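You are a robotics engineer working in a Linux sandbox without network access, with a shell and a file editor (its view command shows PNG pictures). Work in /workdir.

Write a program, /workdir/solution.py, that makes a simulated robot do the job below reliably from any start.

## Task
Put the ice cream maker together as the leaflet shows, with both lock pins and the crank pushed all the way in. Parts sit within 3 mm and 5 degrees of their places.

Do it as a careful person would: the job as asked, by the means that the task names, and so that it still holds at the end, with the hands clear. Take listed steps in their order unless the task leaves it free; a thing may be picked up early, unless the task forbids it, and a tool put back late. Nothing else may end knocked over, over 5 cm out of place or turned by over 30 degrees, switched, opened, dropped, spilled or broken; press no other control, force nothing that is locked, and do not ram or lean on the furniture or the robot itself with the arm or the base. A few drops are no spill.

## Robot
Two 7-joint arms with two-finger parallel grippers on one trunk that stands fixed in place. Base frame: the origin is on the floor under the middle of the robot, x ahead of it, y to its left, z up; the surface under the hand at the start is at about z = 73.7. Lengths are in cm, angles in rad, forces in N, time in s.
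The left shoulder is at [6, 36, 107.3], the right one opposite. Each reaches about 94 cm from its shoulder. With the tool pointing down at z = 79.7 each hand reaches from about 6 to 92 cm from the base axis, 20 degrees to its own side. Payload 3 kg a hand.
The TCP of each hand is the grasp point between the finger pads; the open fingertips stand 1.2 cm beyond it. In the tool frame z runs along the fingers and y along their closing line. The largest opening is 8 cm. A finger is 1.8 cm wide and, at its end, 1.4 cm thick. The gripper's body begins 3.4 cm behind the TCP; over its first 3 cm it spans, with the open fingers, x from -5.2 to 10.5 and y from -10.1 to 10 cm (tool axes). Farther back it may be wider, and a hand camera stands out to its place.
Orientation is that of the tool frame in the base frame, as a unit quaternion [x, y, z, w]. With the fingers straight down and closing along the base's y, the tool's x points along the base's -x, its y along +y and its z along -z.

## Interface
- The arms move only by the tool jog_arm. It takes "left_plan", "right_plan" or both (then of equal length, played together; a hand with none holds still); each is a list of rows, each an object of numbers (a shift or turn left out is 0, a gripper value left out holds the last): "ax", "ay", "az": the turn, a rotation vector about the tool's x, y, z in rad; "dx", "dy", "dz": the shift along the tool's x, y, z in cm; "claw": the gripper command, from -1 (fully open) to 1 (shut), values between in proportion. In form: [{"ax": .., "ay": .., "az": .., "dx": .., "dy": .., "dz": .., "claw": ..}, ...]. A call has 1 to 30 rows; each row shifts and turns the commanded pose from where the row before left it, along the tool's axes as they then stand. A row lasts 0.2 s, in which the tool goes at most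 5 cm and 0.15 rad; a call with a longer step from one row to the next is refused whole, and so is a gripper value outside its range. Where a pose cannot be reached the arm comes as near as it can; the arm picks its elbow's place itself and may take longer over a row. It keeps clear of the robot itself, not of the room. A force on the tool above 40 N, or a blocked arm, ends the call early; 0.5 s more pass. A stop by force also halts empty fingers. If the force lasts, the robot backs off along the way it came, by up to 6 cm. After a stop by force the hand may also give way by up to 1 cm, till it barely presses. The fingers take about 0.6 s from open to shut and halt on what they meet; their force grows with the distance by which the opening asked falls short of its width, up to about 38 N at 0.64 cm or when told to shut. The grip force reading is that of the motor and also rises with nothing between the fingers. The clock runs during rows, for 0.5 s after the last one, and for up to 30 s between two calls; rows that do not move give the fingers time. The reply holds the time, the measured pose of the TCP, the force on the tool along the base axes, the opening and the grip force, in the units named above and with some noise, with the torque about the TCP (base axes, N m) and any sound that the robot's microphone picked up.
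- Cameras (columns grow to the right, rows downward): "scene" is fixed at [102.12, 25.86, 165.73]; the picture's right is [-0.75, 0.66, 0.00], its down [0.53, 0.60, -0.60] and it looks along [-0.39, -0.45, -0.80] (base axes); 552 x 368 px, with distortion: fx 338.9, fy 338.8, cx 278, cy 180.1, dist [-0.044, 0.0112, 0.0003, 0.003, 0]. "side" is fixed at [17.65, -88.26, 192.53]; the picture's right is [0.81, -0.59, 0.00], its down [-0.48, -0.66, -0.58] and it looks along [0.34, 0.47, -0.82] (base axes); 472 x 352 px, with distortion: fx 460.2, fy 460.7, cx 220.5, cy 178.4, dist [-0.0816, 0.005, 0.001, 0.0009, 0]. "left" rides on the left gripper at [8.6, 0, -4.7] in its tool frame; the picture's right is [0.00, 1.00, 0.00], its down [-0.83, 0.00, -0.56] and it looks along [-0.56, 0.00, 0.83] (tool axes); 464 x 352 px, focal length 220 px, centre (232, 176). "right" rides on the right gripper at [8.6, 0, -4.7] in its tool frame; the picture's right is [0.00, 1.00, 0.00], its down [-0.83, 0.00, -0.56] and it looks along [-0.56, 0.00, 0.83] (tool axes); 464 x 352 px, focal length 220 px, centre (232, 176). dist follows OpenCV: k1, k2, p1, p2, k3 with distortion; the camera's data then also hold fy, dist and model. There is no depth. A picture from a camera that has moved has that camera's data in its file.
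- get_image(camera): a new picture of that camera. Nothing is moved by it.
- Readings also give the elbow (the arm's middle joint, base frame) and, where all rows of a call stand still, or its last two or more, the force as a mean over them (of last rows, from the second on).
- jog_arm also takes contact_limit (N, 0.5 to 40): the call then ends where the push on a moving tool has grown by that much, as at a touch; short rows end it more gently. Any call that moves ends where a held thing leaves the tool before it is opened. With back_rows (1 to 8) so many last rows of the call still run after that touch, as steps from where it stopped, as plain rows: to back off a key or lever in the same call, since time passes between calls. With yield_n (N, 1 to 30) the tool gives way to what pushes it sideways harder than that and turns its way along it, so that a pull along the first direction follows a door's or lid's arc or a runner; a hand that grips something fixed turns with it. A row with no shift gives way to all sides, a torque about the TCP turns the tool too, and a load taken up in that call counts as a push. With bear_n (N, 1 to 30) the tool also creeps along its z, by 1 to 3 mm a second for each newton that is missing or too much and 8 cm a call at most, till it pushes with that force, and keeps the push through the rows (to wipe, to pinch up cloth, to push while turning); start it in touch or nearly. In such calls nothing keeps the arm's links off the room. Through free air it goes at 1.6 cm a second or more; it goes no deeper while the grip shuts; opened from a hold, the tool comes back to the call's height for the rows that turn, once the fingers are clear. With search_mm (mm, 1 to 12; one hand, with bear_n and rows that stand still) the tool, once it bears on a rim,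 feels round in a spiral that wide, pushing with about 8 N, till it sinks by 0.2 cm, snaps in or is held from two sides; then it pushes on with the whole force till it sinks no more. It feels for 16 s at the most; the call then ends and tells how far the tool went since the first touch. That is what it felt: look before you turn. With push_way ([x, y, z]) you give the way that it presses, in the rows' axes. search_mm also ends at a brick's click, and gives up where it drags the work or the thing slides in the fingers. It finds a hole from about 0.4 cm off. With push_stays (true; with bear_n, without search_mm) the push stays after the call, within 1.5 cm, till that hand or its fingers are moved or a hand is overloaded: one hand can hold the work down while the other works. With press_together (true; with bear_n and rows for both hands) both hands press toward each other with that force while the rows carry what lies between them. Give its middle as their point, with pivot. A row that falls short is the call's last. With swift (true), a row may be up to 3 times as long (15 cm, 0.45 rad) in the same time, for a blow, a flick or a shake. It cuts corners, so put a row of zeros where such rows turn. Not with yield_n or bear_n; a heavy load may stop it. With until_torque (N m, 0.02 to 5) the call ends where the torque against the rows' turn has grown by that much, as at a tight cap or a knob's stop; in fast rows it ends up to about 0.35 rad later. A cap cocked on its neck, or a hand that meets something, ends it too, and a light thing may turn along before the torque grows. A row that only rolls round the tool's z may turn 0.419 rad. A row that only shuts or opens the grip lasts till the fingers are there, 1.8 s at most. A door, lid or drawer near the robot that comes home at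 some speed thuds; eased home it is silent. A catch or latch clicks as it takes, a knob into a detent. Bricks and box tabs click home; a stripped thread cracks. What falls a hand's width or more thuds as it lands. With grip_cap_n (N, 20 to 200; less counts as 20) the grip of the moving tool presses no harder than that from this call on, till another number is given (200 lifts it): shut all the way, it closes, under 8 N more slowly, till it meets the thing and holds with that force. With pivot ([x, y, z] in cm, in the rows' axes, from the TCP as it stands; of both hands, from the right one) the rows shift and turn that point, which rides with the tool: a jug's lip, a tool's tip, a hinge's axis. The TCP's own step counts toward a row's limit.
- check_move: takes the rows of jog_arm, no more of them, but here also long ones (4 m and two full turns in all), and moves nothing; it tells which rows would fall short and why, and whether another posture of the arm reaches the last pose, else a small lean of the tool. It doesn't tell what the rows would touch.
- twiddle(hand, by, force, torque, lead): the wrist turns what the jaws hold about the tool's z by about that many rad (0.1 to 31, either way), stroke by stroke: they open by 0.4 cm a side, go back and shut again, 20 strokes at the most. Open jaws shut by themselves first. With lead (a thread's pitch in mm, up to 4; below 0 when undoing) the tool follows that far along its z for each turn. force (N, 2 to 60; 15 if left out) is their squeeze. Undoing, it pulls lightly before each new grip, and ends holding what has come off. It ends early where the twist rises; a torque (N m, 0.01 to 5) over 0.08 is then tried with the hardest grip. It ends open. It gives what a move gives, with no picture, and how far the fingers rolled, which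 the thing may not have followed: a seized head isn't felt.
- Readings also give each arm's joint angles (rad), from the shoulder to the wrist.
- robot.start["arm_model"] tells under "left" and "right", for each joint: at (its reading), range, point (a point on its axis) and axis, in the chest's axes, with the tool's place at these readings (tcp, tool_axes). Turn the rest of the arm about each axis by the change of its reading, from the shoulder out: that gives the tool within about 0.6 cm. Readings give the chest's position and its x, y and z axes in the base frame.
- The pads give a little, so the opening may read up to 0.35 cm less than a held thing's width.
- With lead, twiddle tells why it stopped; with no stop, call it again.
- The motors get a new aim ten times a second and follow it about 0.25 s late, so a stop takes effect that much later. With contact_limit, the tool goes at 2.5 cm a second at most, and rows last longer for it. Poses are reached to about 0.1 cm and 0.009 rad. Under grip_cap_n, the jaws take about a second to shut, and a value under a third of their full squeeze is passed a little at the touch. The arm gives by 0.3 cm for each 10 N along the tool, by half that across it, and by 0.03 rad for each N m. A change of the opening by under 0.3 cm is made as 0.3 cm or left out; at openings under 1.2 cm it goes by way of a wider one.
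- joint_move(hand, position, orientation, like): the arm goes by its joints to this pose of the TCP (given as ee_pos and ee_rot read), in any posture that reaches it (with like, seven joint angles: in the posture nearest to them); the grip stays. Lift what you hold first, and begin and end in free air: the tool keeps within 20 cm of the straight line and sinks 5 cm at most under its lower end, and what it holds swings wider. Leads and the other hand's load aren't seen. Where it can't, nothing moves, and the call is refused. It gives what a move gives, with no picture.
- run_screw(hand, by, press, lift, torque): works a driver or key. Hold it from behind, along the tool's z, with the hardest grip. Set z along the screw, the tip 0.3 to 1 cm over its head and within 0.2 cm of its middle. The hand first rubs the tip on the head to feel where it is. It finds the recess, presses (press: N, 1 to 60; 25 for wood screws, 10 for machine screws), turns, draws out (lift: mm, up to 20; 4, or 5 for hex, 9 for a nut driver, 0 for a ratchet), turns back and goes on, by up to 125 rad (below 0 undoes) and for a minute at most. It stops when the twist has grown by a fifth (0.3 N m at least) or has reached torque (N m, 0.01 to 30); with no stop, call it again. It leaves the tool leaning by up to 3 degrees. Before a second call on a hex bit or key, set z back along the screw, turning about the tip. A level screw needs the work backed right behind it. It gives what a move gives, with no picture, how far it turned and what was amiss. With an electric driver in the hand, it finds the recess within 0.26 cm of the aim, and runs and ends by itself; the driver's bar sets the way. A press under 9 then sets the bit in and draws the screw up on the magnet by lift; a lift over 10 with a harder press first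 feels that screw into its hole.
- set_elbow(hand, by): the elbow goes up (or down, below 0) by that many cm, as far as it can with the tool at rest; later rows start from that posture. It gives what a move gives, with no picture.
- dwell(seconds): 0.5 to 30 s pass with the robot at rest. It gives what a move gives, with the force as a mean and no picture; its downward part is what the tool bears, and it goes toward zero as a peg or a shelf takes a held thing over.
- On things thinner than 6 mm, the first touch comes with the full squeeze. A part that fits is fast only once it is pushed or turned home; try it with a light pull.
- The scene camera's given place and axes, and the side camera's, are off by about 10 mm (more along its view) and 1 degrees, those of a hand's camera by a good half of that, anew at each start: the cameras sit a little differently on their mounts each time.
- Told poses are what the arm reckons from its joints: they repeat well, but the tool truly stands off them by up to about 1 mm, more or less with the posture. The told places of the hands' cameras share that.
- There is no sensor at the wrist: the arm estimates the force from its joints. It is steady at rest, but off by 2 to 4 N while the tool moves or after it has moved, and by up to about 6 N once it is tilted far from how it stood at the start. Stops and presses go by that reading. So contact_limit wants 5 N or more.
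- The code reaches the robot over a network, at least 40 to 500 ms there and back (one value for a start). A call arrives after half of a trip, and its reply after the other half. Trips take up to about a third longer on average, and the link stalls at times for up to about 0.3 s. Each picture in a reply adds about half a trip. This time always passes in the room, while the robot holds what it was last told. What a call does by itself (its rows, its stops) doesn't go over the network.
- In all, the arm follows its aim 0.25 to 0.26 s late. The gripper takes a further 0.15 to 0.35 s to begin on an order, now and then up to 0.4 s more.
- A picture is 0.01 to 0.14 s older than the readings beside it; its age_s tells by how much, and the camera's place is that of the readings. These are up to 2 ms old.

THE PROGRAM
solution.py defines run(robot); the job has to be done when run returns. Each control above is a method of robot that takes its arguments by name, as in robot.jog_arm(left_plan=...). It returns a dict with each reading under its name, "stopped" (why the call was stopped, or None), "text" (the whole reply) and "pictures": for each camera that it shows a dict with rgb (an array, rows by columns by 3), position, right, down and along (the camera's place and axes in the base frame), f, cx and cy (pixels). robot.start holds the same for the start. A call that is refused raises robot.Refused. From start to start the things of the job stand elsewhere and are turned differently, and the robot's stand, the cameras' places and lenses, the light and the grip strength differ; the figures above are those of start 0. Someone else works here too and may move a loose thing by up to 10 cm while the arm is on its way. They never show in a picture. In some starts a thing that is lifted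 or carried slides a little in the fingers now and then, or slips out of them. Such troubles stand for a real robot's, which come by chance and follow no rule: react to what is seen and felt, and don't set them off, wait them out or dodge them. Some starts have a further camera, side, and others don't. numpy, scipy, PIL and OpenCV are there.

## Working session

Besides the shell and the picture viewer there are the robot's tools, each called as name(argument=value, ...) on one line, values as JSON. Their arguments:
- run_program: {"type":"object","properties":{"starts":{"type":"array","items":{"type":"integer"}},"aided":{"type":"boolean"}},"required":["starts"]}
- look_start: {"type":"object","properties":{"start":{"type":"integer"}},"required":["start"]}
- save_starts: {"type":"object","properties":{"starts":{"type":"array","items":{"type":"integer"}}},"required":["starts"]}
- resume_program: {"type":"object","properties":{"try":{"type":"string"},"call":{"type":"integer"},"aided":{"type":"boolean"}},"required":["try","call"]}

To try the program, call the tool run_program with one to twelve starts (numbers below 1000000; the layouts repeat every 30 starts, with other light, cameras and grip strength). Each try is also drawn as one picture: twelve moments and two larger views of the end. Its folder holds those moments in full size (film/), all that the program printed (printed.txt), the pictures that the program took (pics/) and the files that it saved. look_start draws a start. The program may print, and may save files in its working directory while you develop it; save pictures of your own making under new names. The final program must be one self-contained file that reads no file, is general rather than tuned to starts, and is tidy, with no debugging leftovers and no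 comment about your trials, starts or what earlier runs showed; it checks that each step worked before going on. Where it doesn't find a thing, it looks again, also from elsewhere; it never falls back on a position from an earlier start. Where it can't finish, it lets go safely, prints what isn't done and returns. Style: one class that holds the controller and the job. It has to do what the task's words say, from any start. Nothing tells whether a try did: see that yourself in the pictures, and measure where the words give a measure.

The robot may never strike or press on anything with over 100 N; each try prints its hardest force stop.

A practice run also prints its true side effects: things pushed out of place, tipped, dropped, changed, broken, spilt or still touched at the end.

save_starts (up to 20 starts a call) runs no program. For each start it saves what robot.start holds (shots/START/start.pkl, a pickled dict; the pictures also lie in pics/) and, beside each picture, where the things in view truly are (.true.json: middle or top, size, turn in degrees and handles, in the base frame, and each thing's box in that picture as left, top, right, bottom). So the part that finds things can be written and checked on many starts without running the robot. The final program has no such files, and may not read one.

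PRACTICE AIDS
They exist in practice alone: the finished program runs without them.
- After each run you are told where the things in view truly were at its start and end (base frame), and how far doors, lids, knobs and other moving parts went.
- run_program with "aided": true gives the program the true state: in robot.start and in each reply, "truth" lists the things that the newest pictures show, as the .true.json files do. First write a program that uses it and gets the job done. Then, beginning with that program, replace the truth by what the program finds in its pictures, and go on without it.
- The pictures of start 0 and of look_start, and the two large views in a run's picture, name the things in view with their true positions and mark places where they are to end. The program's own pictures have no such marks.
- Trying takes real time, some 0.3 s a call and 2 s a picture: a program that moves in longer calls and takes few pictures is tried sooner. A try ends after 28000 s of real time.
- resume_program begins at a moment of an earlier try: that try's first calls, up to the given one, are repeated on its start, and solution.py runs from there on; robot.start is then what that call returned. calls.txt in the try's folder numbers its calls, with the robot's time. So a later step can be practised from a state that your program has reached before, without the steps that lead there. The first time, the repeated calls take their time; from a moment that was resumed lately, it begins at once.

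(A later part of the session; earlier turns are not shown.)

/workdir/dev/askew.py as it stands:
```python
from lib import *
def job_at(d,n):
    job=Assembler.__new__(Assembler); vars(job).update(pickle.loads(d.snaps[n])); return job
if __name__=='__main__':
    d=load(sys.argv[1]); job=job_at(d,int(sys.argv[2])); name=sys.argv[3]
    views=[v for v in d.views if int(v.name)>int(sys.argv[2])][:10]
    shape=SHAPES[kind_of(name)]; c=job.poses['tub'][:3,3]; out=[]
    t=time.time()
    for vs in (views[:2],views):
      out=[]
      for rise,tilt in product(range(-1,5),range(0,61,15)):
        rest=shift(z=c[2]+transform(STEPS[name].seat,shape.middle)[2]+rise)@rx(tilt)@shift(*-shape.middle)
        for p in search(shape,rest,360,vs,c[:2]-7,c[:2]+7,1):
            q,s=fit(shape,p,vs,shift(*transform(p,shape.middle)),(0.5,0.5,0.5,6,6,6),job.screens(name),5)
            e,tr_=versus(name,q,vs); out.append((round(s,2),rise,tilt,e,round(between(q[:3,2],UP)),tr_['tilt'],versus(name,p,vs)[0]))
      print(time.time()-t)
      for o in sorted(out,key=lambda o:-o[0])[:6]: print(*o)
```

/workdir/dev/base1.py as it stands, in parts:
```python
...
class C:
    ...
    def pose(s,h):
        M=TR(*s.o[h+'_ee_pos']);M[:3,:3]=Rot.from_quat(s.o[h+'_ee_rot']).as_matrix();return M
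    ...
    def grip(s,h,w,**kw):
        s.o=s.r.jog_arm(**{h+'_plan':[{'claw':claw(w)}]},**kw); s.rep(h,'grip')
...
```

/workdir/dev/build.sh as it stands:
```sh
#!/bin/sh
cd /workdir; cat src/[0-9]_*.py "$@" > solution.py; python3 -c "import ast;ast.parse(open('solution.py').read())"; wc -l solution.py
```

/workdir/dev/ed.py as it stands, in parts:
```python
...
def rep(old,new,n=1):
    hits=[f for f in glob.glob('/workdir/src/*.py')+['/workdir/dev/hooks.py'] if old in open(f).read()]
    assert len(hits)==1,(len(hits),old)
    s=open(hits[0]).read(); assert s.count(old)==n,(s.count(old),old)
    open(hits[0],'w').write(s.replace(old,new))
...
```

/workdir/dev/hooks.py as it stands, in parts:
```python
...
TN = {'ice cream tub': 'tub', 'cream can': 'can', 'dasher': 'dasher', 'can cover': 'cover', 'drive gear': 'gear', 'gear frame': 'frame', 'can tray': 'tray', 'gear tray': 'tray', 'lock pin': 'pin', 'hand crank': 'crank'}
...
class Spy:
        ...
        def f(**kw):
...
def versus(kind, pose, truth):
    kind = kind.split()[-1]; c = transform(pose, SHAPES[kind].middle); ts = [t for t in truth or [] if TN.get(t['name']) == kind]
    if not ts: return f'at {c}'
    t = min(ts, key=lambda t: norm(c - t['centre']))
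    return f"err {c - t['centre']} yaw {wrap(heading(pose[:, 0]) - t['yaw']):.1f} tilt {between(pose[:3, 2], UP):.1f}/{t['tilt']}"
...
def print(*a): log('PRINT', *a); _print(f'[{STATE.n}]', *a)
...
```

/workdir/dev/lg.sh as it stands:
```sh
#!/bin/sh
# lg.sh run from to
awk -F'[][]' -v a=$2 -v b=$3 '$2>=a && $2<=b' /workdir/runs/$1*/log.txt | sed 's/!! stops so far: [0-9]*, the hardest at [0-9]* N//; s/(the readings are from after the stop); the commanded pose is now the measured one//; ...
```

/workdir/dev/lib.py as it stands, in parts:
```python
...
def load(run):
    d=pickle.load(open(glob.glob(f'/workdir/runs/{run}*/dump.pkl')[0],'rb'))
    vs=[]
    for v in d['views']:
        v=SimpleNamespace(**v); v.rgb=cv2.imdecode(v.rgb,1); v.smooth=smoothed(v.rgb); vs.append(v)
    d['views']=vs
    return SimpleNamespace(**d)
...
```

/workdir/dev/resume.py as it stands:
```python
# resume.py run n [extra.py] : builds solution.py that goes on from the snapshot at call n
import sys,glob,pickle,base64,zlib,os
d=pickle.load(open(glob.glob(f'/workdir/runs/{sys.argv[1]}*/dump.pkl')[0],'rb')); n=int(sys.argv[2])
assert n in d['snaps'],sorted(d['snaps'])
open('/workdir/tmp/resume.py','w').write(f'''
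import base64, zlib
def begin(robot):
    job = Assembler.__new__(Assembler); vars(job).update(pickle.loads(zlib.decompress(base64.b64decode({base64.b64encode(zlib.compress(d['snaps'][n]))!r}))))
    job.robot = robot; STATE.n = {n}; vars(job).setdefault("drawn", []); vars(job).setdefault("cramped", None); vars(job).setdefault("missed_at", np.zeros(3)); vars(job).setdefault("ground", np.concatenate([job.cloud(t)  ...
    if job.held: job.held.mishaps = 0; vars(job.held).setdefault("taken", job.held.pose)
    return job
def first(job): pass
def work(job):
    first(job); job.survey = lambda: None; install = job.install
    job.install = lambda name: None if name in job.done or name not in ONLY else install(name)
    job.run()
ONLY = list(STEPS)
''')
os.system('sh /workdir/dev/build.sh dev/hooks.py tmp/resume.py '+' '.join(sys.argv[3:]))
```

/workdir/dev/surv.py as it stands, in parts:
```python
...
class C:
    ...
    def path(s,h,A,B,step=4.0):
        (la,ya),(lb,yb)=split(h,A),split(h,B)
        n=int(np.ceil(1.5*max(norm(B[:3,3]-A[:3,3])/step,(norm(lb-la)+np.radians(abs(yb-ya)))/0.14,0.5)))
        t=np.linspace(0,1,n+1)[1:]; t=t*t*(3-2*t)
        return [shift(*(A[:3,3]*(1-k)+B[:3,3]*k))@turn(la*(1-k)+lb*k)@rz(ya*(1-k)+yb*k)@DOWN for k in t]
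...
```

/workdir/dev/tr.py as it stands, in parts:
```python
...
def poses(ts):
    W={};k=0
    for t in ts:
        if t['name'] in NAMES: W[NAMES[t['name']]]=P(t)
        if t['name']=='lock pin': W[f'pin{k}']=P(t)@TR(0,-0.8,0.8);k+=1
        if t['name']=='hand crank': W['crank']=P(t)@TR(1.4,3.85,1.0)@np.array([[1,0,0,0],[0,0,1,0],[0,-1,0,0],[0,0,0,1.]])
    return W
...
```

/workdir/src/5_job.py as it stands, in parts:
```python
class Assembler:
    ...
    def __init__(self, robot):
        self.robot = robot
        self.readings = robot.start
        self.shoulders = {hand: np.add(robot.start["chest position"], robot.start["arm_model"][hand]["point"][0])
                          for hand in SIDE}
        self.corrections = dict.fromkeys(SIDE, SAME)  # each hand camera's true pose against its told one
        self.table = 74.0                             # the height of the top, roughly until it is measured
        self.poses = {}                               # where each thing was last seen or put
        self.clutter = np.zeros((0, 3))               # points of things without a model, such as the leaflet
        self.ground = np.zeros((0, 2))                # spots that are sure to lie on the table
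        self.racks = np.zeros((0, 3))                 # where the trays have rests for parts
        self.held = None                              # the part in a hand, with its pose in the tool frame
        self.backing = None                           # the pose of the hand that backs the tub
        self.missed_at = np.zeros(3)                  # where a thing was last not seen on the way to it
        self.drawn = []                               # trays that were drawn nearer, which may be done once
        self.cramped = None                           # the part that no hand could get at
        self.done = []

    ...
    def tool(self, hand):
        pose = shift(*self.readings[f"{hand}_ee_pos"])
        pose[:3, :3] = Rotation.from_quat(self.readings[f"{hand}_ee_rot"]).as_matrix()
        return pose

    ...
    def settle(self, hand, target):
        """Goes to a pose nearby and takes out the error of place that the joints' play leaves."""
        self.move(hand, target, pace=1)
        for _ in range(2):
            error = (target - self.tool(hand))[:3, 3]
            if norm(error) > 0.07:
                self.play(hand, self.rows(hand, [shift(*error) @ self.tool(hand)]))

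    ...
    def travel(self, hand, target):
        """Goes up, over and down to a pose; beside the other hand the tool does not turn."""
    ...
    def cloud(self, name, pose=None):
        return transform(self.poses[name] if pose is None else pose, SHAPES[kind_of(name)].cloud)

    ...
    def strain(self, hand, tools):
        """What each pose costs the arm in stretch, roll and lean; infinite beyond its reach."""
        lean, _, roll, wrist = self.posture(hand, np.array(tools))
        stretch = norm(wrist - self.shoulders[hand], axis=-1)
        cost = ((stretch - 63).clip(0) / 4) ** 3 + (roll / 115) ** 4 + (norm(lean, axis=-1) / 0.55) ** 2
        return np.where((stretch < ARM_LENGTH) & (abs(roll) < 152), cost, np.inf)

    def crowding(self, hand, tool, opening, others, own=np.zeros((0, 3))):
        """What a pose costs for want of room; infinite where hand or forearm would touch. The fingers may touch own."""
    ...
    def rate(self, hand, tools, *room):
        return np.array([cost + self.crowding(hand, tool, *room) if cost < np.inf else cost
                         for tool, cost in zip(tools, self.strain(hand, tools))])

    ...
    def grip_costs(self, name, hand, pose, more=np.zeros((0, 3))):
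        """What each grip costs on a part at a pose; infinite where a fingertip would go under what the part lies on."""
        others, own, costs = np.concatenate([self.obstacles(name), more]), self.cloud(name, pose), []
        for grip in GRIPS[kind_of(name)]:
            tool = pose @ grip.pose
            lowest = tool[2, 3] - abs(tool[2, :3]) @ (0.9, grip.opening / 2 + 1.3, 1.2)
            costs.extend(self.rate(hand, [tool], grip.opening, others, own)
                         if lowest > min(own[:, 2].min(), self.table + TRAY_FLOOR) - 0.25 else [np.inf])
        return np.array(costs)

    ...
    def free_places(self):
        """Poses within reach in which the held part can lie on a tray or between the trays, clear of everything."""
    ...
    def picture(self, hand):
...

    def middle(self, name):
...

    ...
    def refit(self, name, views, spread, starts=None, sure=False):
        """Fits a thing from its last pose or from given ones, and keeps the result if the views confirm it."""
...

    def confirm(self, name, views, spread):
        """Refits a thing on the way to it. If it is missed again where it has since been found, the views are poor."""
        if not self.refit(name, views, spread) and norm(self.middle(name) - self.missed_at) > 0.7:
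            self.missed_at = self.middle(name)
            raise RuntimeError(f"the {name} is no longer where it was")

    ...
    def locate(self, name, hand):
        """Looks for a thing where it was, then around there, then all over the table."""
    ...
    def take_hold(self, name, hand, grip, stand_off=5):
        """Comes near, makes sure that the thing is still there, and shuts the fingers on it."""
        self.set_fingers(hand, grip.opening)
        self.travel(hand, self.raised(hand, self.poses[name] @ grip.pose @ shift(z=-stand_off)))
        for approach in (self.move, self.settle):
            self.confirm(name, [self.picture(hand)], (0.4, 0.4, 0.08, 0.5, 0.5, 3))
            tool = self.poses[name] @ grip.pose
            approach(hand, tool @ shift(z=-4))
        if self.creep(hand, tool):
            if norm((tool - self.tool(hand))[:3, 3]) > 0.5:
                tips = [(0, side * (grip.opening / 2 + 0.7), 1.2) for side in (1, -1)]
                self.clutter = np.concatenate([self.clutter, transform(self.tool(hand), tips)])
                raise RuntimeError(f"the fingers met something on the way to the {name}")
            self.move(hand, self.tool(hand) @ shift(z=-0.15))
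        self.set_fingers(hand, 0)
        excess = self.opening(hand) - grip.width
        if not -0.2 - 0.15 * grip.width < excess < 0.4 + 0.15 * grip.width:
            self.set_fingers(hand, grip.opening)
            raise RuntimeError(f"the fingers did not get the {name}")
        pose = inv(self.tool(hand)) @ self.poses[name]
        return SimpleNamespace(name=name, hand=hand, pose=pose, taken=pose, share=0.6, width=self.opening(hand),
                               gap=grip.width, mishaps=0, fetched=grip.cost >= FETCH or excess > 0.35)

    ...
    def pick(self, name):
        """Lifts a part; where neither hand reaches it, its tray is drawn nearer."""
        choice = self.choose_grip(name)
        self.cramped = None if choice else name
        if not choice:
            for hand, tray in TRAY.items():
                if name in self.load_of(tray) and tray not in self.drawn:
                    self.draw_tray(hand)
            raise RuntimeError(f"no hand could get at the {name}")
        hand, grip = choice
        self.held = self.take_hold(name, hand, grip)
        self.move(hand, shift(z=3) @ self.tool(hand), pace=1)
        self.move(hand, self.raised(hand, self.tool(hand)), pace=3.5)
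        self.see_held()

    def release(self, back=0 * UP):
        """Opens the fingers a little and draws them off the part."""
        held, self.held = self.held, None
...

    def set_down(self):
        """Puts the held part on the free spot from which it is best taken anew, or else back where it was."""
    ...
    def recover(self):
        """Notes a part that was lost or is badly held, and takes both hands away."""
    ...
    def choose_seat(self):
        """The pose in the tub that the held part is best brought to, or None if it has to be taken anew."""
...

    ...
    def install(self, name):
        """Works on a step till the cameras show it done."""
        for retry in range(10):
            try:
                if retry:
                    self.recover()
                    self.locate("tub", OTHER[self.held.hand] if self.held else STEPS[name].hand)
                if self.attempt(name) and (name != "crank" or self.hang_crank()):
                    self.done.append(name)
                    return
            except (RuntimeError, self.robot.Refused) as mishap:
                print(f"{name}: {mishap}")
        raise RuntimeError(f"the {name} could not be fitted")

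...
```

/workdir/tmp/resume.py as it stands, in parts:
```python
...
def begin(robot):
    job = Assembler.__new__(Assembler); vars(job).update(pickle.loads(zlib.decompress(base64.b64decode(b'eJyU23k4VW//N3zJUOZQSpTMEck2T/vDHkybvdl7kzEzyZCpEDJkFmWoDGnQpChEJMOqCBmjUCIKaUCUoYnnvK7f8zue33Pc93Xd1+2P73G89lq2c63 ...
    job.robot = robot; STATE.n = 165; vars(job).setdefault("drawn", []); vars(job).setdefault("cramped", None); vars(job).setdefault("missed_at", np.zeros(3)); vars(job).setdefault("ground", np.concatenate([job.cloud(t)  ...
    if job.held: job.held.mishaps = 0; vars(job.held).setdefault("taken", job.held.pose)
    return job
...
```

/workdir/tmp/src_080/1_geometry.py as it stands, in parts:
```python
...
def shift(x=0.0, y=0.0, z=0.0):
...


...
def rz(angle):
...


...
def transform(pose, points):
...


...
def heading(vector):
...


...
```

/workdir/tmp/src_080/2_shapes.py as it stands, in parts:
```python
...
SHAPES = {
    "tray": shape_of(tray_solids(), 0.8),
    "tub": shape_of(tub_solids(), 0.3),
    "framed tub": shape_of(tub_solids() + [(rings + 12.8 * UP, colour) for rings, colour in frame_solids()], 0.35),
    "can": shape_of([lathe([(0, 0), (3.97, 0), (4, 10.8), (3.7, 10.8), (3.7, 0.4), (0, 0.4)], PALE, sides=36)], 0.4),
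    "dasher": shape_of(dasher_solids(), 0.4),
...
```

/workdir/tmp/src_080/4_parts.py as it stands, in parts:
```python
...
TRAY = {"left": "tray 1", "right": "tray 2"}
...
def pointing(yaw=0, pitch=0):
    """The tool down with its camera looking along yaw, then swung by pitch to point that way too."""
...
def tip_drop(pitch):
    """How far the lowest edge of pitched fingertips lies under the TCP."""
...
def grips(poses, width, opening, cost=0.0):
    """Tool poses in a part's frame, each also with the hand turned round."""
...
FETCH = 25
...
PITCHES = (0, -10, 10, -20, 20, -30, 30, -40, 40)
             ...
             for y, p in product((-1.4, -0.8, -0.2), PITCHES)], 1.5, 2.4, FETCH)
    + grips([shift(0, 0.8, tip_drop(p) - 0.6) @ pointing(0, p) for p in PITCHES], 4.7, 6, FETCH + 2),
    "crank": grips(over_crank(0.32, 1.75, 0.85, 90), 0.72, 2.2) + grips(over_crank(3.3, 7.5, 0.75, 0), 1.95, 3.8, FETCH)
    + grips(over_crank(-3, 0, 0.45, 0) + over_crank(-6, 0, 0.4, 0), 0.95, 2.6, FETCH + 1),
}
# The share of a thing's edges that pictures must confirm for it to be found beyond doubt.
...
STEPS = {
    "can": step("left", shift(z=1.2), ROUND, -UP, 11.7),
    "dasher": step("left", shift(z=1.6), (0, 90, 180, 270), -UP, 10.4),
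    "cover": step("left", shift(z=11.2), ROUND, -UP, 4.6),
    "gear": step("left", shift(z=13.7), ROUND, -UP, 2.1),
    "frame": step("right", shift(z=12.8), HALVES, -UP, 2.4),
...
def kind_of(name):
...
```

View /workdir/tmp/a.png

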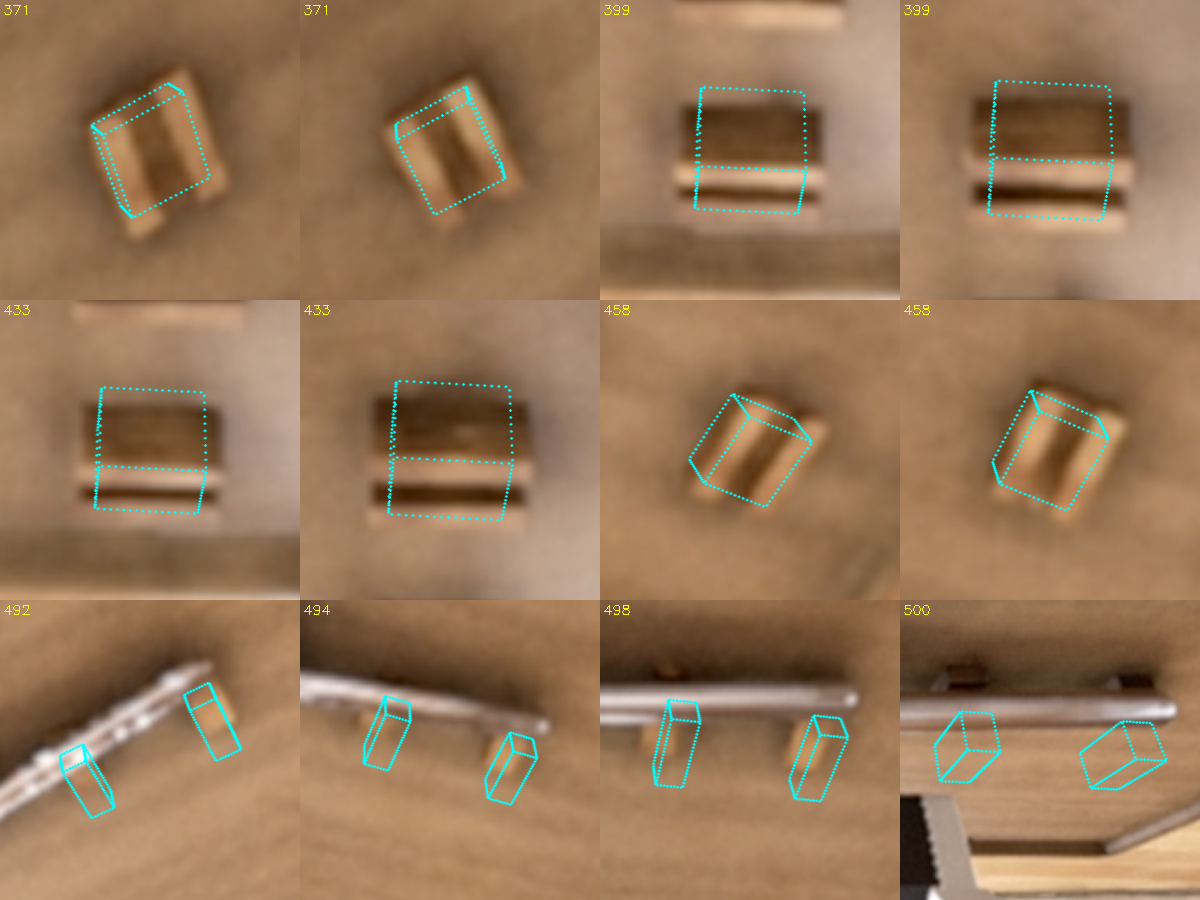

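```bash
cd /workdir; cat dev/ed.py; cat tmp/x2.py tmp/x3.py; cat > tmp/e.py <<'E'
import sys; sys.path.insert(0,'dev')
from ed import *
rep('''        self.held = None                              # the part in a hand''','''        self.bumps = []                               # where fingertips met something on the way to the part at hand
        self.held = None                              # the part in a hand''')
rep('''    def confirm(self, name, views, spread):''','''    def confirm(self, name, views, spread, starts=None):''')
rep('''        if not self.refit(name, views, spread) and norm(self.middle(name) - self.missed_at) > 0.7:''','''        if not self.refit(name, views, spread, starts) and norm(self.middle(name) - self.missed_at) > 0.7:''')
rep('''        for approach in (self.move, self.settle):
            self.confirm(name, [self.picture(hand)], (0.4, 0.4, 0.08, 0.5, 0.5, 3))
''','''        sightings = []
        for approach in (self.move, self.settle):
            sightings.append(self.poses[name])
            self.confirm(name, [self.picture(hand)], (0.4, 0.4, 0.08, 0.5, 0.5, 3), sightings)
''')
rep('''                self.clutter = np.concatenate([self.clutter, transform(self.tool(hand), tips)])
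''','''                self.bumps.append(transform(self.tool(hand), tips))
''')
rep('''            costs.extend(self.rate(hand, [tool], grip.opening, others, own)
''','''            bumps = sum(self.crowding(hand, tool, grip.opening, tips) == np.inf for tips in self.bumps)
            costs.extend(self.rate(hand, [tool], grip.opening, others, own) + 0.6 * FETCH * bumps
''')
rep('''        self.held = self.take_hold(name, hand, grip)
''','''        self.held, self.bumps = self.take_hold(name, hand, grip), []
''')
rep('''    + grips([shift(0, 0.8, tip_drop(p) - 0.6) @ pointing(0, p) for p in PITCHES], 4.7, 6, FETCH + 2),
''','''    + grips([shift(0, 0.8, tip_drop(p) - 0.6) @ pointing(0, p) for p in PITCHES], 4.7, 6, FETCH + 2)
    + [grip for depth in (0.25, 0.1, -0.05, -0.2) for grip in grips(
        [shift(0, -1.2, 1.2 - depth) @ pointing(90, p) for p in range(-10, 11, 5)], 1.5, 2.6, FETCH + 10 - 15 * depth)],
''')
rep("range(10):\n            try:","range(14):\n            try:")
E
python3 tmp/e.py; sed -i 's/vars(job).setdefault("drawn", \[\]);/vars(job).setdefault("drawn", []); vars(job).setdefault("bumps", []);/' dev/resume.py; sed -i 's/vars(job).update(pickle.loads(d.snaps\[n\])); return job/vars(job).update(pickle.loads(d.snaps[n])); vars(job).setdefault("bumps",[]); return job/' dev/askew.py
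cat > tmp/r.py <<'E'
import sys; sys.path.insert(0,'/workdir/dev')
from askew import *
d=load('082_start1021')
f0=[f for f in d.fits if f['n']==377][0]; f=[f for f in d.fits if f['n']==379][0]
job=job_at(d,369)
for st in ([f0['pose']],[f['pose']]):
    print(job.refit('crank',[d.views[i] for i in f['views']],f['spread'],st), versus('crank',job.poses['crank'],[d.views[i] for i in f['views']])[0])
job=job_at(d,406); print(len(list(job.free_places())))
j0=job_at(d,32)
job.racks=np.concatenate([j0.cloud(n) for n in ('dasher','pin 1','pin 2')]+[j0.cloud('crank')[SHAPES['crank'].cloud[:,0]<-2]]); print(len(list(job.free_places())))
E
python3 tmp/r.py
```

```text
import glob
def rep(old,new,n=1):
    hits=[f for f in glob.glob('/workdir/src/*.py')+['/workdir/dev/hooks.py'] if old in open(f).read()]
    assert len(hits)==1,(len(hits),old)
    s=open(hits[0]).read(); assert s.count(old)==n,(s.count(old),old)
    open(hits[0],'w').write(s.replace(old,new))
def method(name,new):
    """replace a whole method of the class"""
    import re
    f='/workdir/src/5_job.py'; s=open(f).read()
    m=re.search(r'^    def %s\(.*?(?=^    def |^    # ---|^\ndef )'%name,s,re.S|re.M); assert m,name
    open(f,'w').write(s[:m.start()]+(new.strip('\n')+'\n\n' if new.strip() else '')+s[m.end():])
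_aim = Assembler.aim
def aim(s, name, seat):
    if not DROPS: return _aim(s, name, seat)
    job, hand = STEPS[name], s.held.hand
    s.travel(hand, shift(*DROPS.pop(0), 4) @ s.poses["tub"] @ shift(*-job.way * (job.run + 1.5)) @ seat @ inv(s.held.pose))
    s.set_fingers(hand, s.held.width + 1.5); s.robot.dwell(seconds=1); s.readings = s.robot.jog_arm(**{hand + '_plan': [{'dz': -4.0}, {'claw': 1.0}]}); verdict(s.robot); s.set_fingers(hand, 0)
Assembler.aim = aim
_verdict = verdict
def verdict(robot):
    ts = robot.get_image(camera='scene').get('truth')
    tub = next(t for t in ts if t['name'] == 'ice cream tub'); T = inv(shift(*tub['centre']) @ rz(tub['yaw']))
    print('AT ' + '; '.join(f"{TN[t['name']][:3]} {transform(T, t['centre']).round(1)} {t['tilt']}" for t in ts if TN.get(t['name'], 'tub') in ONLY))
_rec = Assembler.recover
def recover(s):
    P = [l.split('PRINT')[1] for l in LOG if 'PRINT' in l]
    if len(P) > 1 and P[-1] == P[-2] and 'slipped' not in P[-1]: s.withdraw = lambda: None; raise KeyError('twice')
    _rec(s)
Assembler.recover = recover
ONLY = ['gear']; DROPS = [(0.6, 0.3), (-1, 2.5), (0, -3)]
True [-0.1   0.09  0.07]
True [0.45 0.29 0.  ]
10
11
```

```bash
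cd /workdir; cat > tmp/x4.py <<'E'
def where(s, kind):
    ts = s.robot.get_image(camera='scene').get('truth'); T = inv(s.poses[TRAY[STEPS[NAME].hand]])
    print('AT ' + '; '.join(f"{transform(T, t['centre']).round(1)} {t['tilt']}" for t in ts if TN.get(t['name']) == kind))
def get(s, name):
    for k in range(6):
        try:
            if k: s.recover()
            if not s.held: s.locate(name, STEPS[name].hand); s.pick(name); print('picked', s.held.pose[:3, 3], s.held.fetched)
            if s.choose_seat() is not None: return True
            s.set_down()
        except RuntimeError as e: print(e)
def work(s):
    s.draw_tray = lambda hand: None
    for target in DROPS(s):
        if not get(s, NAME): return
        hand = s.held.hand
        tools = [target @ rz(a) @ inv(s.held.pose) for a in TURNS]
        tool = tools[np.argmin(s.strain(hand, tools))]
        s.travel(hand, shift(z=2) @ tool); s.settle(hand, shift(z=HIGH) @ tool); s.release(); where(s, kind_of(NAME))
    get(s, NAME)
verdict = lambda robot: None
E
cat > tmp/x5.py <<'E'
NAME = 'pin 1'; TURNS = (0,); HIGH = 1.0
def DROPS(s):
    T = s.poses['tray 2']; P = inv(T) @ s.poses['pin 1']; y = np.sign(P[1, 3]); yaw = round(heading(P[:, 0]) / 90) * 90; print(P[:3, 3], yaw)
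    return [T @ shift(P[0, 3] * 0.3, 13.45 * y, 1.42) @ rz(yaw), T @ shift(P[0, 3], 12.9 * y, 1.42) @ rz(yaw), T @ shift(P[0, 3] * 0.3, 13.3 * y, 1.42) @ rz(yaw), s.poses['pin 1'] @ shift(1.7, 2, 0)]
E
python3 dev/resume.py 082_start1021 303 tmp/x4.py tmp/x5.py; grep -n "ATTEMPT" runs/082_start1021/log.txt | sed -n 8,14p
```

```text
1774 solution.py
317:[303] ATTEMPT pin 2 t=589.3
384:[369] ATTEMPT crank t=716.2
403:[389] ATTEMPT crank t=755.0
437:[423] ATTEMPT crank t=819.2
468:[454] ATTEMPT crank t=881.2
504:[490] ATTEMPT crank t=951.0
```

```bash
cd /workdir; grep  "ATTEMPT" runs/082_start1021/log.txt | sed -n 5,8p; python3 dev/resume.py 082_start1021 237 tmp/x4.py tmp/x5.py
```

```text
[185] ATTEMPT frame t=359.9
[221] ATTEMPT frame t=445.6
[254] ATTEMPT pin 1 t=499.6
[303] ATTEMPT pin 2 t=589.3
1774 solution.py
```

resume_program(try="082_start1021", call=237, aided=true)

```text
start 1021: the program ran to its end; ended at 586 s after 52 calls; force stops 0; side effects: none; picture: runs/083_start1021/film.png
truly, at the start (base frame, cm): ice cream tub middle [81.3, 16.5, 82.1], turned -102.0 degrees; cream can middle [61.5, 46.9, 80.5], turned -76.0 degrees; dasher middle [64.1, 34.6, 82.2], turned -76.0 degrees; can cover middle [73.0, 50.0, 76.4], turned 125.0 degrees; drive gear middle [78.1, 38.2, 75.7], turned -76.0 degrees; gear frame middle [90.8, -12.4, 78.0], turned -71.0 degrees; lock pin middle [71.8, -9.9, 75.9], turned -71.0 degrees; lock pin middle [73.7, -15.6, 75.9], turned -71.0 degrees; hand crank middle [79.8, -18.6, 76.1], turned -71.0 degrees; can tray middle [69.8, 42.8, 75.9], turned -76.0 degrees; gear tray middle [82.7, -15.2, 75.3], turned -71.0 degrees
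truly, at the end (base frame, cm): ice cream tub middle [66.5, 10.2, 82.1], turned -41.0 degrees; cream can middle [66.4, 10.2, 81.1], turned -83.0 degrees; dasher middle [66.4, 10.2, 83.2], turned -131.0 degrees; can cover middle [66.5, 10.1, 87.0], turned 110.0 degrees; drive gear middle [66.5, 10.3, 88.8], turned -147.0 degrees; gear frame middle [69.3, -16.4, 78.0], turned -72.0 degrees; lock pin middle [71.8, -9.9, 75.9], turned -71.0 degrees; lock pin middle [73.7, -15.6, 75.9], turned -71.0 degrees; hand crank middle [79.8, -18.6, 76.1], turned -71.0 degrees
[237] [8.09 9.87 1.97] 180
[243] AT [8.  9.1 1.9] 0; [2.  9.1 1.8] 0
[248] no hand could get at the pin 1
[256] no hand could get at the pin 1
[264] no hand could get at the pin 1
[273] no hand could get at the pin 1
[281] no hand could get at the pin 1
[289] no hand could get at the pin 1
cpu 15 pics 12 done 4 MB 153
```

```bash
cd /workdir; python3 dev/resume.py 082_start1021 254 tmp/x4.py tmp/x5.py
```

```text
1774 solution.py
```

resume_program(try="082_start1021", call=254, aided=true)

```text
start 1021: the program ran to its end; ended at 1157 s after 360 calls; force stops 0; side effects: none; picture: runs/084_start1021/film.png
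truly, at the start (base frame, cm): ice cream tub middle [81.3, 16.5, 82.1], turned -102.0 degrees; cream can middle [61.5, 46.9, 80.5], turned -76.0 degrees; dasher middle [64.1, 34.6, 82.2], turned -76.0 degrees; can cover middle [73.0, 50.0, 76.4], turned 125.0 degrees; drive gear middle [78.1, 38.2, 75.7], turned -76.0 degrees; gear frame middle [90.8, -12.4, 78.0], turned -71.0 degrees; lock pin middle [71.8, -9.9, 75.9], turned -71.0 degrees; lock pin middle [73.7, -15.6, 75.9], turned -71.0 degrees; hand crank middle [79.8, -18.6, 76.1], turned -71.0 degrees; can tray middle [69.8, 42.8, 75.9], turned -76.0 degrees; gear tray middle [82.7, -15.2, 75.3], turned -71.0 degrees
truly, at the end (base frame, cm): ice cream tub middle [66.5, 10.3, 82.1], turned -40.0 degrees; cream can middle [66.4, 10.2, 81.1], turned -82.0 degrees; can cover middle [66.5, 10.2, 87.0], turned 111.0 degrees; drive gear middle [66.5, 10.1, 88.8], turned -145.0 degrees; gear frame middle [66.5, 10.3, 90.2], turned -40.0 degrees; lock pin middle [77.6, -12.3, 75.9], turned -166.0 degrees; lock pin middle [74.3, -15.5, 75.9], turned -70.0 degrees; hand crank middle [80.3, -18.6, 76.1], turned -72.0 degrees; gear tray middle [83.3, -15.2, 75.3], turned -72.0 degrees
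[254] [8.09 9.87 1.97] 180
[270] picked [-1.46 -0.01  0.93] False
[277] AT [ 2.8 12.3  1.8] 17; [2.  9.  1.8] 13
[298] picked [-0.66 -0.01  1.05] True
[328] picked [-1.42  0.01  0.92] False
[337] AT [ 7.7 12.3  1.9] 11; [2.1 9.1 1.8] 14
[354] the fingers did not get the pin 1
[373] the fingers did not get the pin 1
[391] the fingers met something on the way to the pin 1
[411] picked [-0.12 -0.03  1.15] True
[440] picked [-1.37  0.01  0.87] False
[448] AT [ 3.1 12.1  1.8] 3; [2.2 9.  1.8] 15
[469] picked [-1.39 -0.01  1.17] True
[497] picked [-1.39 -0.03  0.93] False
[504] AT [6.2 7.4 1.9] 10; [1.8 8.7 1.8] 14
[514] the pin 1 is no longer where it was
[534] the fingers did not get the pin 1
[555] the fingers met something on the way to the pin 1
[571] the fingers met something on the way to the pin 1
[587] the fingers met something on the way to the pin 1
[607] picked [-0.39  0.76  0.94] True
cpu 72 pics 82 done 5 MB 178
```

```bash
cd /workdir; sh dev/lg.sh 084_start1021 277 610 170 | grep "grip pin\|refit.*pin\|creep\|take_hold>set_f\|PRINT\|held pin\|take_hold>move 1" | cut -c1-150
```

```text
[277] PRINT AT [ 2.8 12.3 1.8] 17; [2. 9. 1.8] 13
[281] refit FAIL pin n=1 v=2 share 0.28 moved 0.24 err [-0.02 -0.31 0.66] yaw -12.3 tilt 1.5/13
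[281] refit ok pin n=9 v=2 share 0.43 moved 0.44 err [-0.05 0.05 0.29] yaw 0.3 tilt 0.3/13
[285] refit ok pin n=1 v=2 share 0.42 moved 0.14 err [ 0.01 -0.14 0.42] yaw -0.7 tilt 0.3/2
[286] grip pin 1 right [ 0. -0.2 0.74] lean [-5. 9. 0.] roll -30 strain 0.1
[287] . r work>get>pick>take_hold>set_fingers 1 t 552.5 [ 67.9 -18.06 97.49] F [0. 1. 1.] w 2.47 0.0 j 0.4 
[289] refit ok pin n=1 v=1 share 0.46 moved 0.03 err [ 0.01 -0.1 0.42] yaw -0.5 tilt 0.3/0
[291] refit ok pin n=2 v=1 share 0.56 moved 0.15 err [-0.14 -0.12 0.4 ] yaw -0.4 tilt 0.3/0
[294] . r work>get>pick>take_hold>creep 15 t 561.7 [ 69.23 -16.33 76.95] F [-1. -1. 1.] w 2.47 0.0 j 0.3 {'cl': 7} 
[295] . r work>get>pick>take_hold>set_fingers 1 t 563.0 [ 69.36 -16.35 76.98] F [-1. -1. 0.] w 1.44 41.5 j 0.3 
[298] held pin n=10 v=1 share 0.61 moved 0.13 err [ 0.14 -0.05 -0.05] yaw -0.6 tilt 0.3/0 inhand [-0.66 -0.01 1.05] short 16.55 askew 18
[298] PRINT picked [-0.66 -0.01 1.05] True
[302] held pin n=10 v=1 share 0.57 moved 0.18 err [ 0.02 -0.02 -0.05] yaw -0.3 tilt 0.2/1 inhand [-0.65 -0.01 1.05] short 7.62 askew 126
[314] refit ok pin n=1 v=2 share 0.53 moved 0.44 err [ 0.18 0.08 -0.01] yaw 0.1 tilt 0.9/20
[315] grip pin 1 right [ 0. -1.5 0.62] lean [-11. -3. 0.] roll -141 strain 5.8
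[316] . r work>get>pick>take_hold>set_fingers 1 t 611.5 [ 73.94 -16.07 97.52] F [0. 1. 0.] w 3.25 0.1 j 0.3 
[318] refit ok pin n=1 v=1 share 0.52 moved 0.04 err [ 0.14 0.08 -0.01] yaw 0.4 tilt 0.9/20
[320] refit ok pin n=2 v=1 share 0.57 moved 0.03 err [0.11 0.08 0. ] yaw 0.4 tilt 0.9/20
[324] . r work>get>pick>take_hold>creep 15 t 625.9 [77.78 -9.77 76.57] F [ 0. -0. -0.] w 3.25 0.1 j -0.1 {'cl': 7} 
[325] . r work>get>pick>take_hold>set_fingers 1 t 627.1 [77.77 -9.76 76.56] F [ 0. -0. 0.] w 1.46 41.7 j -0.1 
[328] held pin n=10 v=1 share 0.56 moved 0.25 err [ 0.1 -0.08 0.02] yaw -0.5 tilt 0.3/20 inhand [-1.42 0.01 0.92] short 7.31 askew 125
[328] PRINT picked [-1.42 0.01 0.92] False
[337] PRINT AT [ 7.7 12.3 1.9] 11; [2.1 9.1 1.8] 14
[341] refit ok pin n=1 v=2 share 0.37 moved 0.58 err [-0.05 -0.05 0.49] yaw -0.3 tilt 1.1/11
[342] grip pin 1 right [ 0. -1.5 0.62] lean [ 2. -10. 0.] roll -48 strain 0.1
[343] . r work>get>pick>take_hold>set_fingers 1 t 655.5 [ 67. -12.84 97.49] F [1. 0. 0.] w 3.15 0.0 j 0.2 
[345] refit ok pin n=1 v=1 share 0.45 moved 0.10 err [-0.14 -0.08 0.49] yaw -0.2 tilt 1.1/11
[347] refit ok pin n=2 v=1 share 0.26 moved 0.08 err [-0.1 -0.17 0.49] yaw -2.0 tilt 1.1/11
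[351] . r work>get>pick>take_hold>creep 15 t 666.6 [ 66.56 -12.04 77.27] F [-0. -2. 1.] w 3.15 0.1 j 0.1 {'cl': 7} !! stopped in row 14 (right hand): 
[352] . r work>get>pick>take_hold>move 1 t 667.4 [ 66.56 -12.01 77.37] F [ 0. -2. 1.] w 3.15 0.1 j 0.1 
[353] . r work>get>pick>take_hold>set_fingers 1 t 668.8 [ 66.65 -12.01 77.93] F [-1. -1. 8.] w 0.0 31.8 j 0.1 
[354] . r work>get>pick>take_hold>set_fingers 1 t 670.6 [ 66.65 -12.01 77.93] F [-0. -1. -0.] w 3.19 0.1 j 0.1 
[354] PRINT the fingers did not get the pin 1
[362] refit ok pin n=1 v=2 share 0.39 moved 0.66 err [ 0.01 -0.13 0.4 ] yaw -3.0 tilt 1.1/34
[363] grip pin 1 right [ 0. -1.5 0.62] lean [ 2. -10. 0.] roll -51 strain 0.2
[364] . r work>get>pick>take_hold>set_fingers 1 t 691.1 [ 66.85 -13.45 97.52] F [ 1. -0. 1.] w 3.19 0.1 j 0.3 
[366] refit ok pin n=1 v=1 share 0.45 moved 0.08 err [-0.07 -0.14 0.4 ] yaw -2.3 tilt 1.1/34
[368] refit ok pin n=2 v=1 share 0.33 moved 0.29 err [-0.35 -0.23 0.35] yaw -3.5 tilt 1.1/34
[370] . r work>get>pick>take_hold>creep 15 t 700.6 [ 66.18 -11.43 77.26] F [0. 1. 0.] w 3.19 0.2 j 0.1 {'cl': 7} !! stopped in row 14 (right hand): th
[371] . r work>get>pick>take_hold>move 1 t 701.5 [ 66.17 -11.57 77.4 ] F [1. 1. 0.] w 3.19 0.0 j 0.1 
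[372] . r work>get>pick>take_hold>set_fingers 1 t 702.7 [ 66.23 -11.53 77.8 ] F [-1. -0. 6.] w 0.0 32.1 j 0.1 
[373] . r work>get>pick>take_hold>set_fingers 1 t 704.3 [ 66.22 -11.52 77.82] F [ 0. 1. -1.] w 3.19 0.0 j 0.1 
[373] PRINT the fingers did not get the pin 1
[381] refit ok pin n=1 v=2 share 0.42 moved 0.63 err [-0.03 -0.09 0.31] yaw -0.9 tilt 1.0/17
[382] grip pin 1 right [ 0. -1.5 0.72] lean [ 5. -20. 0.] roll -50 strain 0.5
[383] . r work>get>pick>take_hold>set_fingers 1 t 724.6 [ 66.54 -12.95 97.51] F [-1. 1. -0.] w 3.19 0.1 j 0.3 
[385] refit ok pin n=1 v=1 share 0.47 moved 0.03 err [-0.06 -0.09 0.3 ] yaw -0.3 tilt 1.0/17
[387] refit ok pin n=2 v=1 share 0.27 moved 0.13 err [-0.15 -0.13 0.28] yaw -0.3 tilt 1.0/17
[391] . r work>get>pick>take_hold>creep 15 t 735.5 [ 66.57 -11.71 77.35] F [ 1. -2. 0.] w 3.19 0.0 j 0.0 {'cl': 7} !! stopped in row 11 (right hand): 
[391] PRINT the fingers met something on the way to the pin 1
[399] refit ok pin n=1 v=2 share 0.41 moved 0.18 err [ 0.01 -0.09 0.21] yaw -0.8 tilt 1.0/17
[400] grip pin 1 right [ 0. -0.2 0.74] lean [ 3. -10. 0.] roll -49 strain 0.2
[401] . r work>get>pick>take_hold>set_fingers 1 t 756.6 [ 66.93 -13.08 97.49] F [2. 1. 1.] w 2.39 0.0 j 0.4 
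[403] refit ok pin n=1 v=1 share 0.48 moved 0.05 err [ 0.03 -0.11 0.21] yaw 0.0 tilt 1.1/17
[405] refit ok pin n=2 v=1 share 0.49 moved 0.16 err [-0.11 -0.09 0.18] yaw -0.4 tilt 1.1/17
[407] . r work>get>pick>take_hold>creep 15 t 766.2 [ 67.99 -11.19 76.86] F [ 2. -1. 0.] w 2.39 0.1 j 0.2 {'cl': 7} 
[408] . r work>get>pick>take_hold>set_fingers 1 t 767.4 [ 67.99 -11.19 76.87] F [ 2. -1. 0.] w 1.44 41.7 j 0.2 
[411] held pin n=10 v=1 share 0.50 moved 0.16 err [ 0.09 -0.07 -0.02] yaw -0.6 tilt 0.9/12 inhand [-0.12 -0.03 1.15] short 13.62 askew 33
[411] PRINT picked [-0.12 -0.03 1.15] True
[414] held pin n=10 v=1 share 0.52 moved 0.12 err [ 0.01 0. -0.02] yaw -0.6 tilt 0.8/12 inhand [-0.14 -0.01 1.23] short 5.06 askew 51
[428] refit ok pin n=1 v=2 share 0.45 moved 0.16 err [ 0.12 -0.01 -0.06] yaw 0.6 tilt 0.2/11
[429] grip pin 1 right [ 0. -1.5 0.62] lean [10. 2. -0.] roll 29 strain 0.1
[430] . r work>get>pick>take_hold>set_fingers 1 t 817.8 [68.27 -3.07 97.48] F [0. 1. 1.] w 3.25 0.0 j 0.9 
[432] refit ok pin n=1 v=1 share 0.50 moved 0.02 err [ 0.12 0.01 -0.06] yaw 0.9 tilt 0.3/11
[434] refit ok pin n=2 v=1 share 0.54 moved 0.03 err [ 0.11 0. -0.06] yaw -0.5 tilt 0.3/11
[436] . r work>get>pick>take_hold>creep 15 t 828.2 [70.31 -2.9 75.93] F [-2. -0. 1.] w 3.27 1.0 j 0.9 {'cl': 7} 
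[437] . r work>get>pick>take_hold>set_fingers 1 t 829.4 [70.32 -2.92 75.93] F [-1. 0. 2.] w 1.46 41.9 j 0.9 
[440] held pin n=10 v=1 share 0.40 moved 0.13 err [ 0.1 -0.08 0.02] yaw -0.1 tilt 0.1/11 inhand [-1.37 0.01 0.87] short 5.15 askew 51
[440] PRINT picked [-1.37 0.01 0.87] False
[448] PRINT AT [ 3.1 12.1 1.8] 3; [2.2 9. 1.8] 15
[452] refit FAIL pin n=1 v=2 share 0.15 moved 0.29 err [-0.1 -0.51 0.75] yaw -31.7 tilt 1.3/3
[452] refit ok pin n=9 v=2 share 0.42 moved 0.10 err [ 0.11 0. -0.22] yaw -0.1 tilt 1.2/3
[456] refit ok pin n=1 v=2 share 0.43 moved 0.03 err [ 0.11 -0.01 -0.18] yaw -0.0 tilt 1.6/3
[457] grip pin 1 right [ 0. -1.2 1.25] lean [-3. 2. 0.] roll -12 strain 0.0
[458] . r work>get>pick>take_hold>set_fingers 1 t 864.8 [ 68.19 -17.71 97.4 ] F [1. 1. 1.] w 2.47 0.0 j 0.9 
[460] refit ok pin n=1 v=1 share 0.36 moved 0.08 err [ 0.04 0.02 -0.18] yaw -0.7 tilt 1.6/3
[462] refit ok pin n=2 v=1 share 0.50 moved 0.09 err [ 0.11 0.07 -0.16] yaw -0.3 tilt 1.6/3
[465] . r work>get>pick>take_hold>creep 15 t 874.0 [ 69.27 -16.96 77.07] F [ 1. -0. 2.] w 2.47 0.0 j 0.7 {'cl': 7} 
[466] . r work>get>pick>take_hold>set_fingers 1 t 875.3 [ 69.26 -16.92 77.07] F [0. 0. 2.] w 1.44 41.8 j 0.7 
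[469] held pin n=10 v=1 share 0.54 moved 0.20 err [ 0.13 0.05 -0.11] yaw -0.3 tilt 0.7/12 inhand [-1.39 -0.01 1.17] short 16.15 askew 1
[469] PRINT picked [-1.39 -0.01 1.17] True
[472] held pin n=10 v=1 share 0.59 moved 0.02 err [ 0.08 -0.02 -0.02] yaw -0.4 tilt 0.6/13 inhand [-1.39 -0.01 1.19] short 3.76 askew 24
[485] refit ok pin n=1 v=2 share 0.49 moved 0.08 err [0.1 0.01 0.02] yaw -0.1 tilt 0.5/11
[486] grip pin 1 right [ 0. -1.5 0.62] lean [ 5. -9. 0.] roll -41 strain 0.5
[487] . r work>get>pick>take_hold>set_fingers 1 t 924.4 [ 75.88 -10.89 97.52] F [-1. 1. -0.] w 3.25 0.0 j 0.4 
[489] refit ok pin n=1 v=1 share 0.54 moved 0.06 err [ 0.15 -0.03 0.02] yaw -0.3 tilt 0.5/11
[491] refit ok pin n=2 v=1 share 0.54 moved 0.03 err [ 0.09 -0. 0. ] yaw -0.6 tilt 0.5/11
[493] . r work>get>pick>take_hold>creep 15 t 933.7 [77.75 -7.8 76.54] F [ 2. -0. 1.] w 3.25 0.1 j 0.3 {'cl': 7} 
[494] . r work>get>pick>take_hold>set_fingers 1 t 934.9 [77.75 -7.82 76.54] F [ 2. -1. 0.] w 1.46 42.1 j 0.3 
[497] held pin n=10 v=1 share 0.40 moved 0.19 err [ 0.16 0.04 -0.07] yaw -0.6 tilt 0.5/11 inhand [-1.39 -0.03 0.93] short 3.62 askew 25
[497] PRINT picked [-1.39 -0.03 0.93] False
[504] PRINT AT [6.2 7.4 1.9] 10; [1.8 8.7 1.8] 14
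[508] refit ok pin n=1 v=2 share 0.33 moved 0.42 err [-0.16 -0.05 0.99] yaw -4.9 tilt 1.7/10
[509] grip pin 1 right [ 0. -1.5 0.62] lean [ 4. -11. 0.] roll -49 strain 0.2
[510] . r work>get>pick>take_hold>set_fingers 1 t 958.0 [ 72.18 -12.92 97.51] F [ 1. 0. -0.] w 3.17 0.0 j 0.4 
[512] refit ok pin n=1 v=1 share 0.44 moved 0.17 err [-0.31 -0.12 0.98] yaw -3.4 tilt 1.7/10
[514] refit FAIL pin n=2 v=1 share 0.16 moved 0.08 err [-0.29 -0.2 0.98] yaw -3.4 tilt 1.7/10
[514] PRINT the pin 1 is no longer where it was
[522] refit ok pin n=1 v=2 share 0.34 moved 0.16 err [-0.2 -0.07 0.89] yaw -3.7 tilt 2.1/10
[523] grip pin 1 right [ 0. -1.5 0.62] lean [ 4. -11. 0.] roll -48 strain 0.2
[524] . r work>get>pick>take_hold>set_fingers 1 t 983.7 [ 71.72 -13.19 97.48] F [ 0. -0. 0.] w 3.17 0.1 j 0.5 
[526] refit ok pin n=1 v=1 share 0.41 moved 0.13 err [-0.32 -0.12 0.88] yaw -2.3 tilt 2.2/10
[528] refit ok pin n=2 v=1 share 0.32 moved 0.54 err [-0.79 -0.37 0.85] yaw -2.7 tilt 2.2/10
[532] . r work>get>pick>take_hold>creep 15 t 995.1 [ 70.98 -12.15 77.29] F [0. 1. 1.] w 3.17 0.0 j 0.3 {'cl': 7} 
[533] . r work>get>pick>take_hold>set_fingers 1 t 996.4 [ 71. -12.14 77.67] F [-3. -1. 8.] w 0.0 32.9 j 0.3 
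[534] . r work>get>pick>take_hold>set_fingers 1 t 998.0 [ 71.01 -12.14 77.69] F [0. 0. 0.] w 3.19 0.1 j 0.3 
[534] PRINT the fingers did not get the pin 1
[542] refit FAIL pin n=1 v=2 share 0.12 moved 0.65 err [-1.62 -0.21 0.84] yaw 1.1 tilt 2.5/11
[542] refit ok pin n=9 v=2 share 0.47 moved 0.19 err [0.06 0. 0.01] yaw 0.1 tilt 0.2/11
[546] refit ok pin n=1 v=2 share 0.43 moved 0.07 err [ 0.02 -0.01 -0.04] yaw 0.1 tilt 0.5/11
[547] grip pin 1 right [ 0. -1.5 0.62] lean [ 3. -10. 0.] roll -48 strain 0.1
[548] . r work>get>pick>take_hold>set_fingers 1 t 1026.7 [ 71.95 -13.37 97.53] F [ 1. -1. 0.] w 3.19 0.1 j 0.6 
[550] refit ok pin n=1 v=1 share 0.47 moved 0.05 err [ 0.04 0.03 -0.04] yaw -0.2 tilt 0.5/11
[552] refit ok pin n=2 v=1 share 0.49 moved 0.04 err [ 0.06 0.01 -0.03] yaw 0.2 tilt 0.5/11
[555] . r work>get>pick>take_hold>creep 15 t 1036.6 [ 71.95 -11.78 77.23] F [-1. -0. -1.] w 3.19 0.1 j 0.4 {'cl': 7} !! stopped in row 12 (right hand)
[555] PRINT the fingers met something on the way to the pin 1
[563] refit ok pin n=1 v=2 share 0.45 moved 0.06 err [ 0.1 -0.06 0.01] yaw 0.3 tilt 0.9/11
[564] grip pin 1 right [ 0. -1.5 0.62] lean [ 3. -10. 0.] roll -48 strain 0.1
[565] . r work>get>pick>take_hold>set_fingers 1 t 1058.0 [ 72.32 -13.1 97.46] F [-0. 0. 2.] w 3.19 0.0 j 0.7 
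[567] refit ok pin n=1 v=1 share 0.46 moved 0.03 err [ 0.1 -0.09 0. ] yaw 0.2 tilt 0.9/11
[569] refit ok pin n=2 v=1 share 0.50 moved 0.04 err [ 0.07 -0.08 -0.01] yaw 0.3 tilt 0.9/11
[571] . r work>get>pick>take_hold>creep 15 t 1066.8 [ 71.94 -11.73 77.22] F [ 1. -1. 1.] w 3.19 0.1 j 0.4 {'cl': 7} !! stopped in row 11 (right hand):
[571] PRINT the fingers met something on the way to the pin 1
[579] refit ok pin n=1 v=2 share 0.45 moved 0.08 err [ 0.04 -0.05 0.01] yaw 0.1 tilt 1.0/11
[580] grip pin 1 right [ 0. -0.2 0.6] lean [ 0. -1. 0.] roll -48 strain 0.0
[581] . r work>get>pick>take_hold>set_fingers 1 t 1088.5 [ 72.26 -13.13 97.52] F [-0. -1. 2.] w 2.39 0.2 j 0.8 
[583] refit ok pin n=1 v=1 share 0.43 moved 0.03 err [ 0.01 -0.05 0.01] yaw 0.3 tilt 1.0/11
[585] refit ok pin n=2 v=1 share 0.54 moved 0.01 err [ 0.02 -0.06 0.01] yaw 0.2 tilt 1.0/11
[587] . r work>get>pick>take_hold>creep 15 t 1097.0 [ 73.42 -11.38 77.29] F [0. 0. 0.] w 2.39 0.1 j 0.6 {'cl': 7} !! stopped in row 12 (right hand): t
[587] PRINT the fingers met something on the way to the pin 1
[595] refit ok pin n=1 v=2 share 0.44 moved 0.09 err [ 0.1 -0.03 0.02] yaw 0.2 tilt 1.2/11
[596] grip pin 1 right [0. 0.8 0.6] lean [-0. -1. 0.] roll 42 strain 0.1
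[597] . r work>get>pick>take_hold>set_fingers 1 t 1119.2 [ 72.33 -13.09 97.47] F [ 0. 1. -0.] w 6.0 0.0 j 0.9 
[599] refit ok pin n=1 v=1 share 0.47 moved 0.08 err [ 0.18 -0.01 0.02] yaw 0.8 tilt 1.2/11
[601] refit ok pin n=2 v=1 share 0.52 moved 0.08 err [ 0.11 -0.07 0.02] yaw -0.4 tilt 1.2/11
[603] . r work>get>pick>take_hold>creep 15 t 1129.8 [ 74.36 -11.07 76.54] F [-0. -1. 0.] w 6.0 0.0 j 0.8 {'cl': 7} 
[604] . r work>get>pick>take_hold>set_fingers 1 t 1131.6 [ 74.36 -11.07 76.55] F [-0. -1. 0.] w 4.71 41.9 j 0.8 
[607] held pin n=10 v=1 share 0.54 moved 0.14 err [-0.09 0.33 -0.27] yaw -0.2 tilt 1.0/11 inhand [-0.39 0.76 0.94] short 10.09 askew 33
[607] PRINT picked [-0.39 0.76 0.94] True
[610] held pin n=10 v=1 share 0.59 moved 0.15 err [ 0.67 0.15 -0.46] yaw -0.2 tilt 0.6/12 inhand [-0.47 0.8 1.15] short 7.54 askew 126
```

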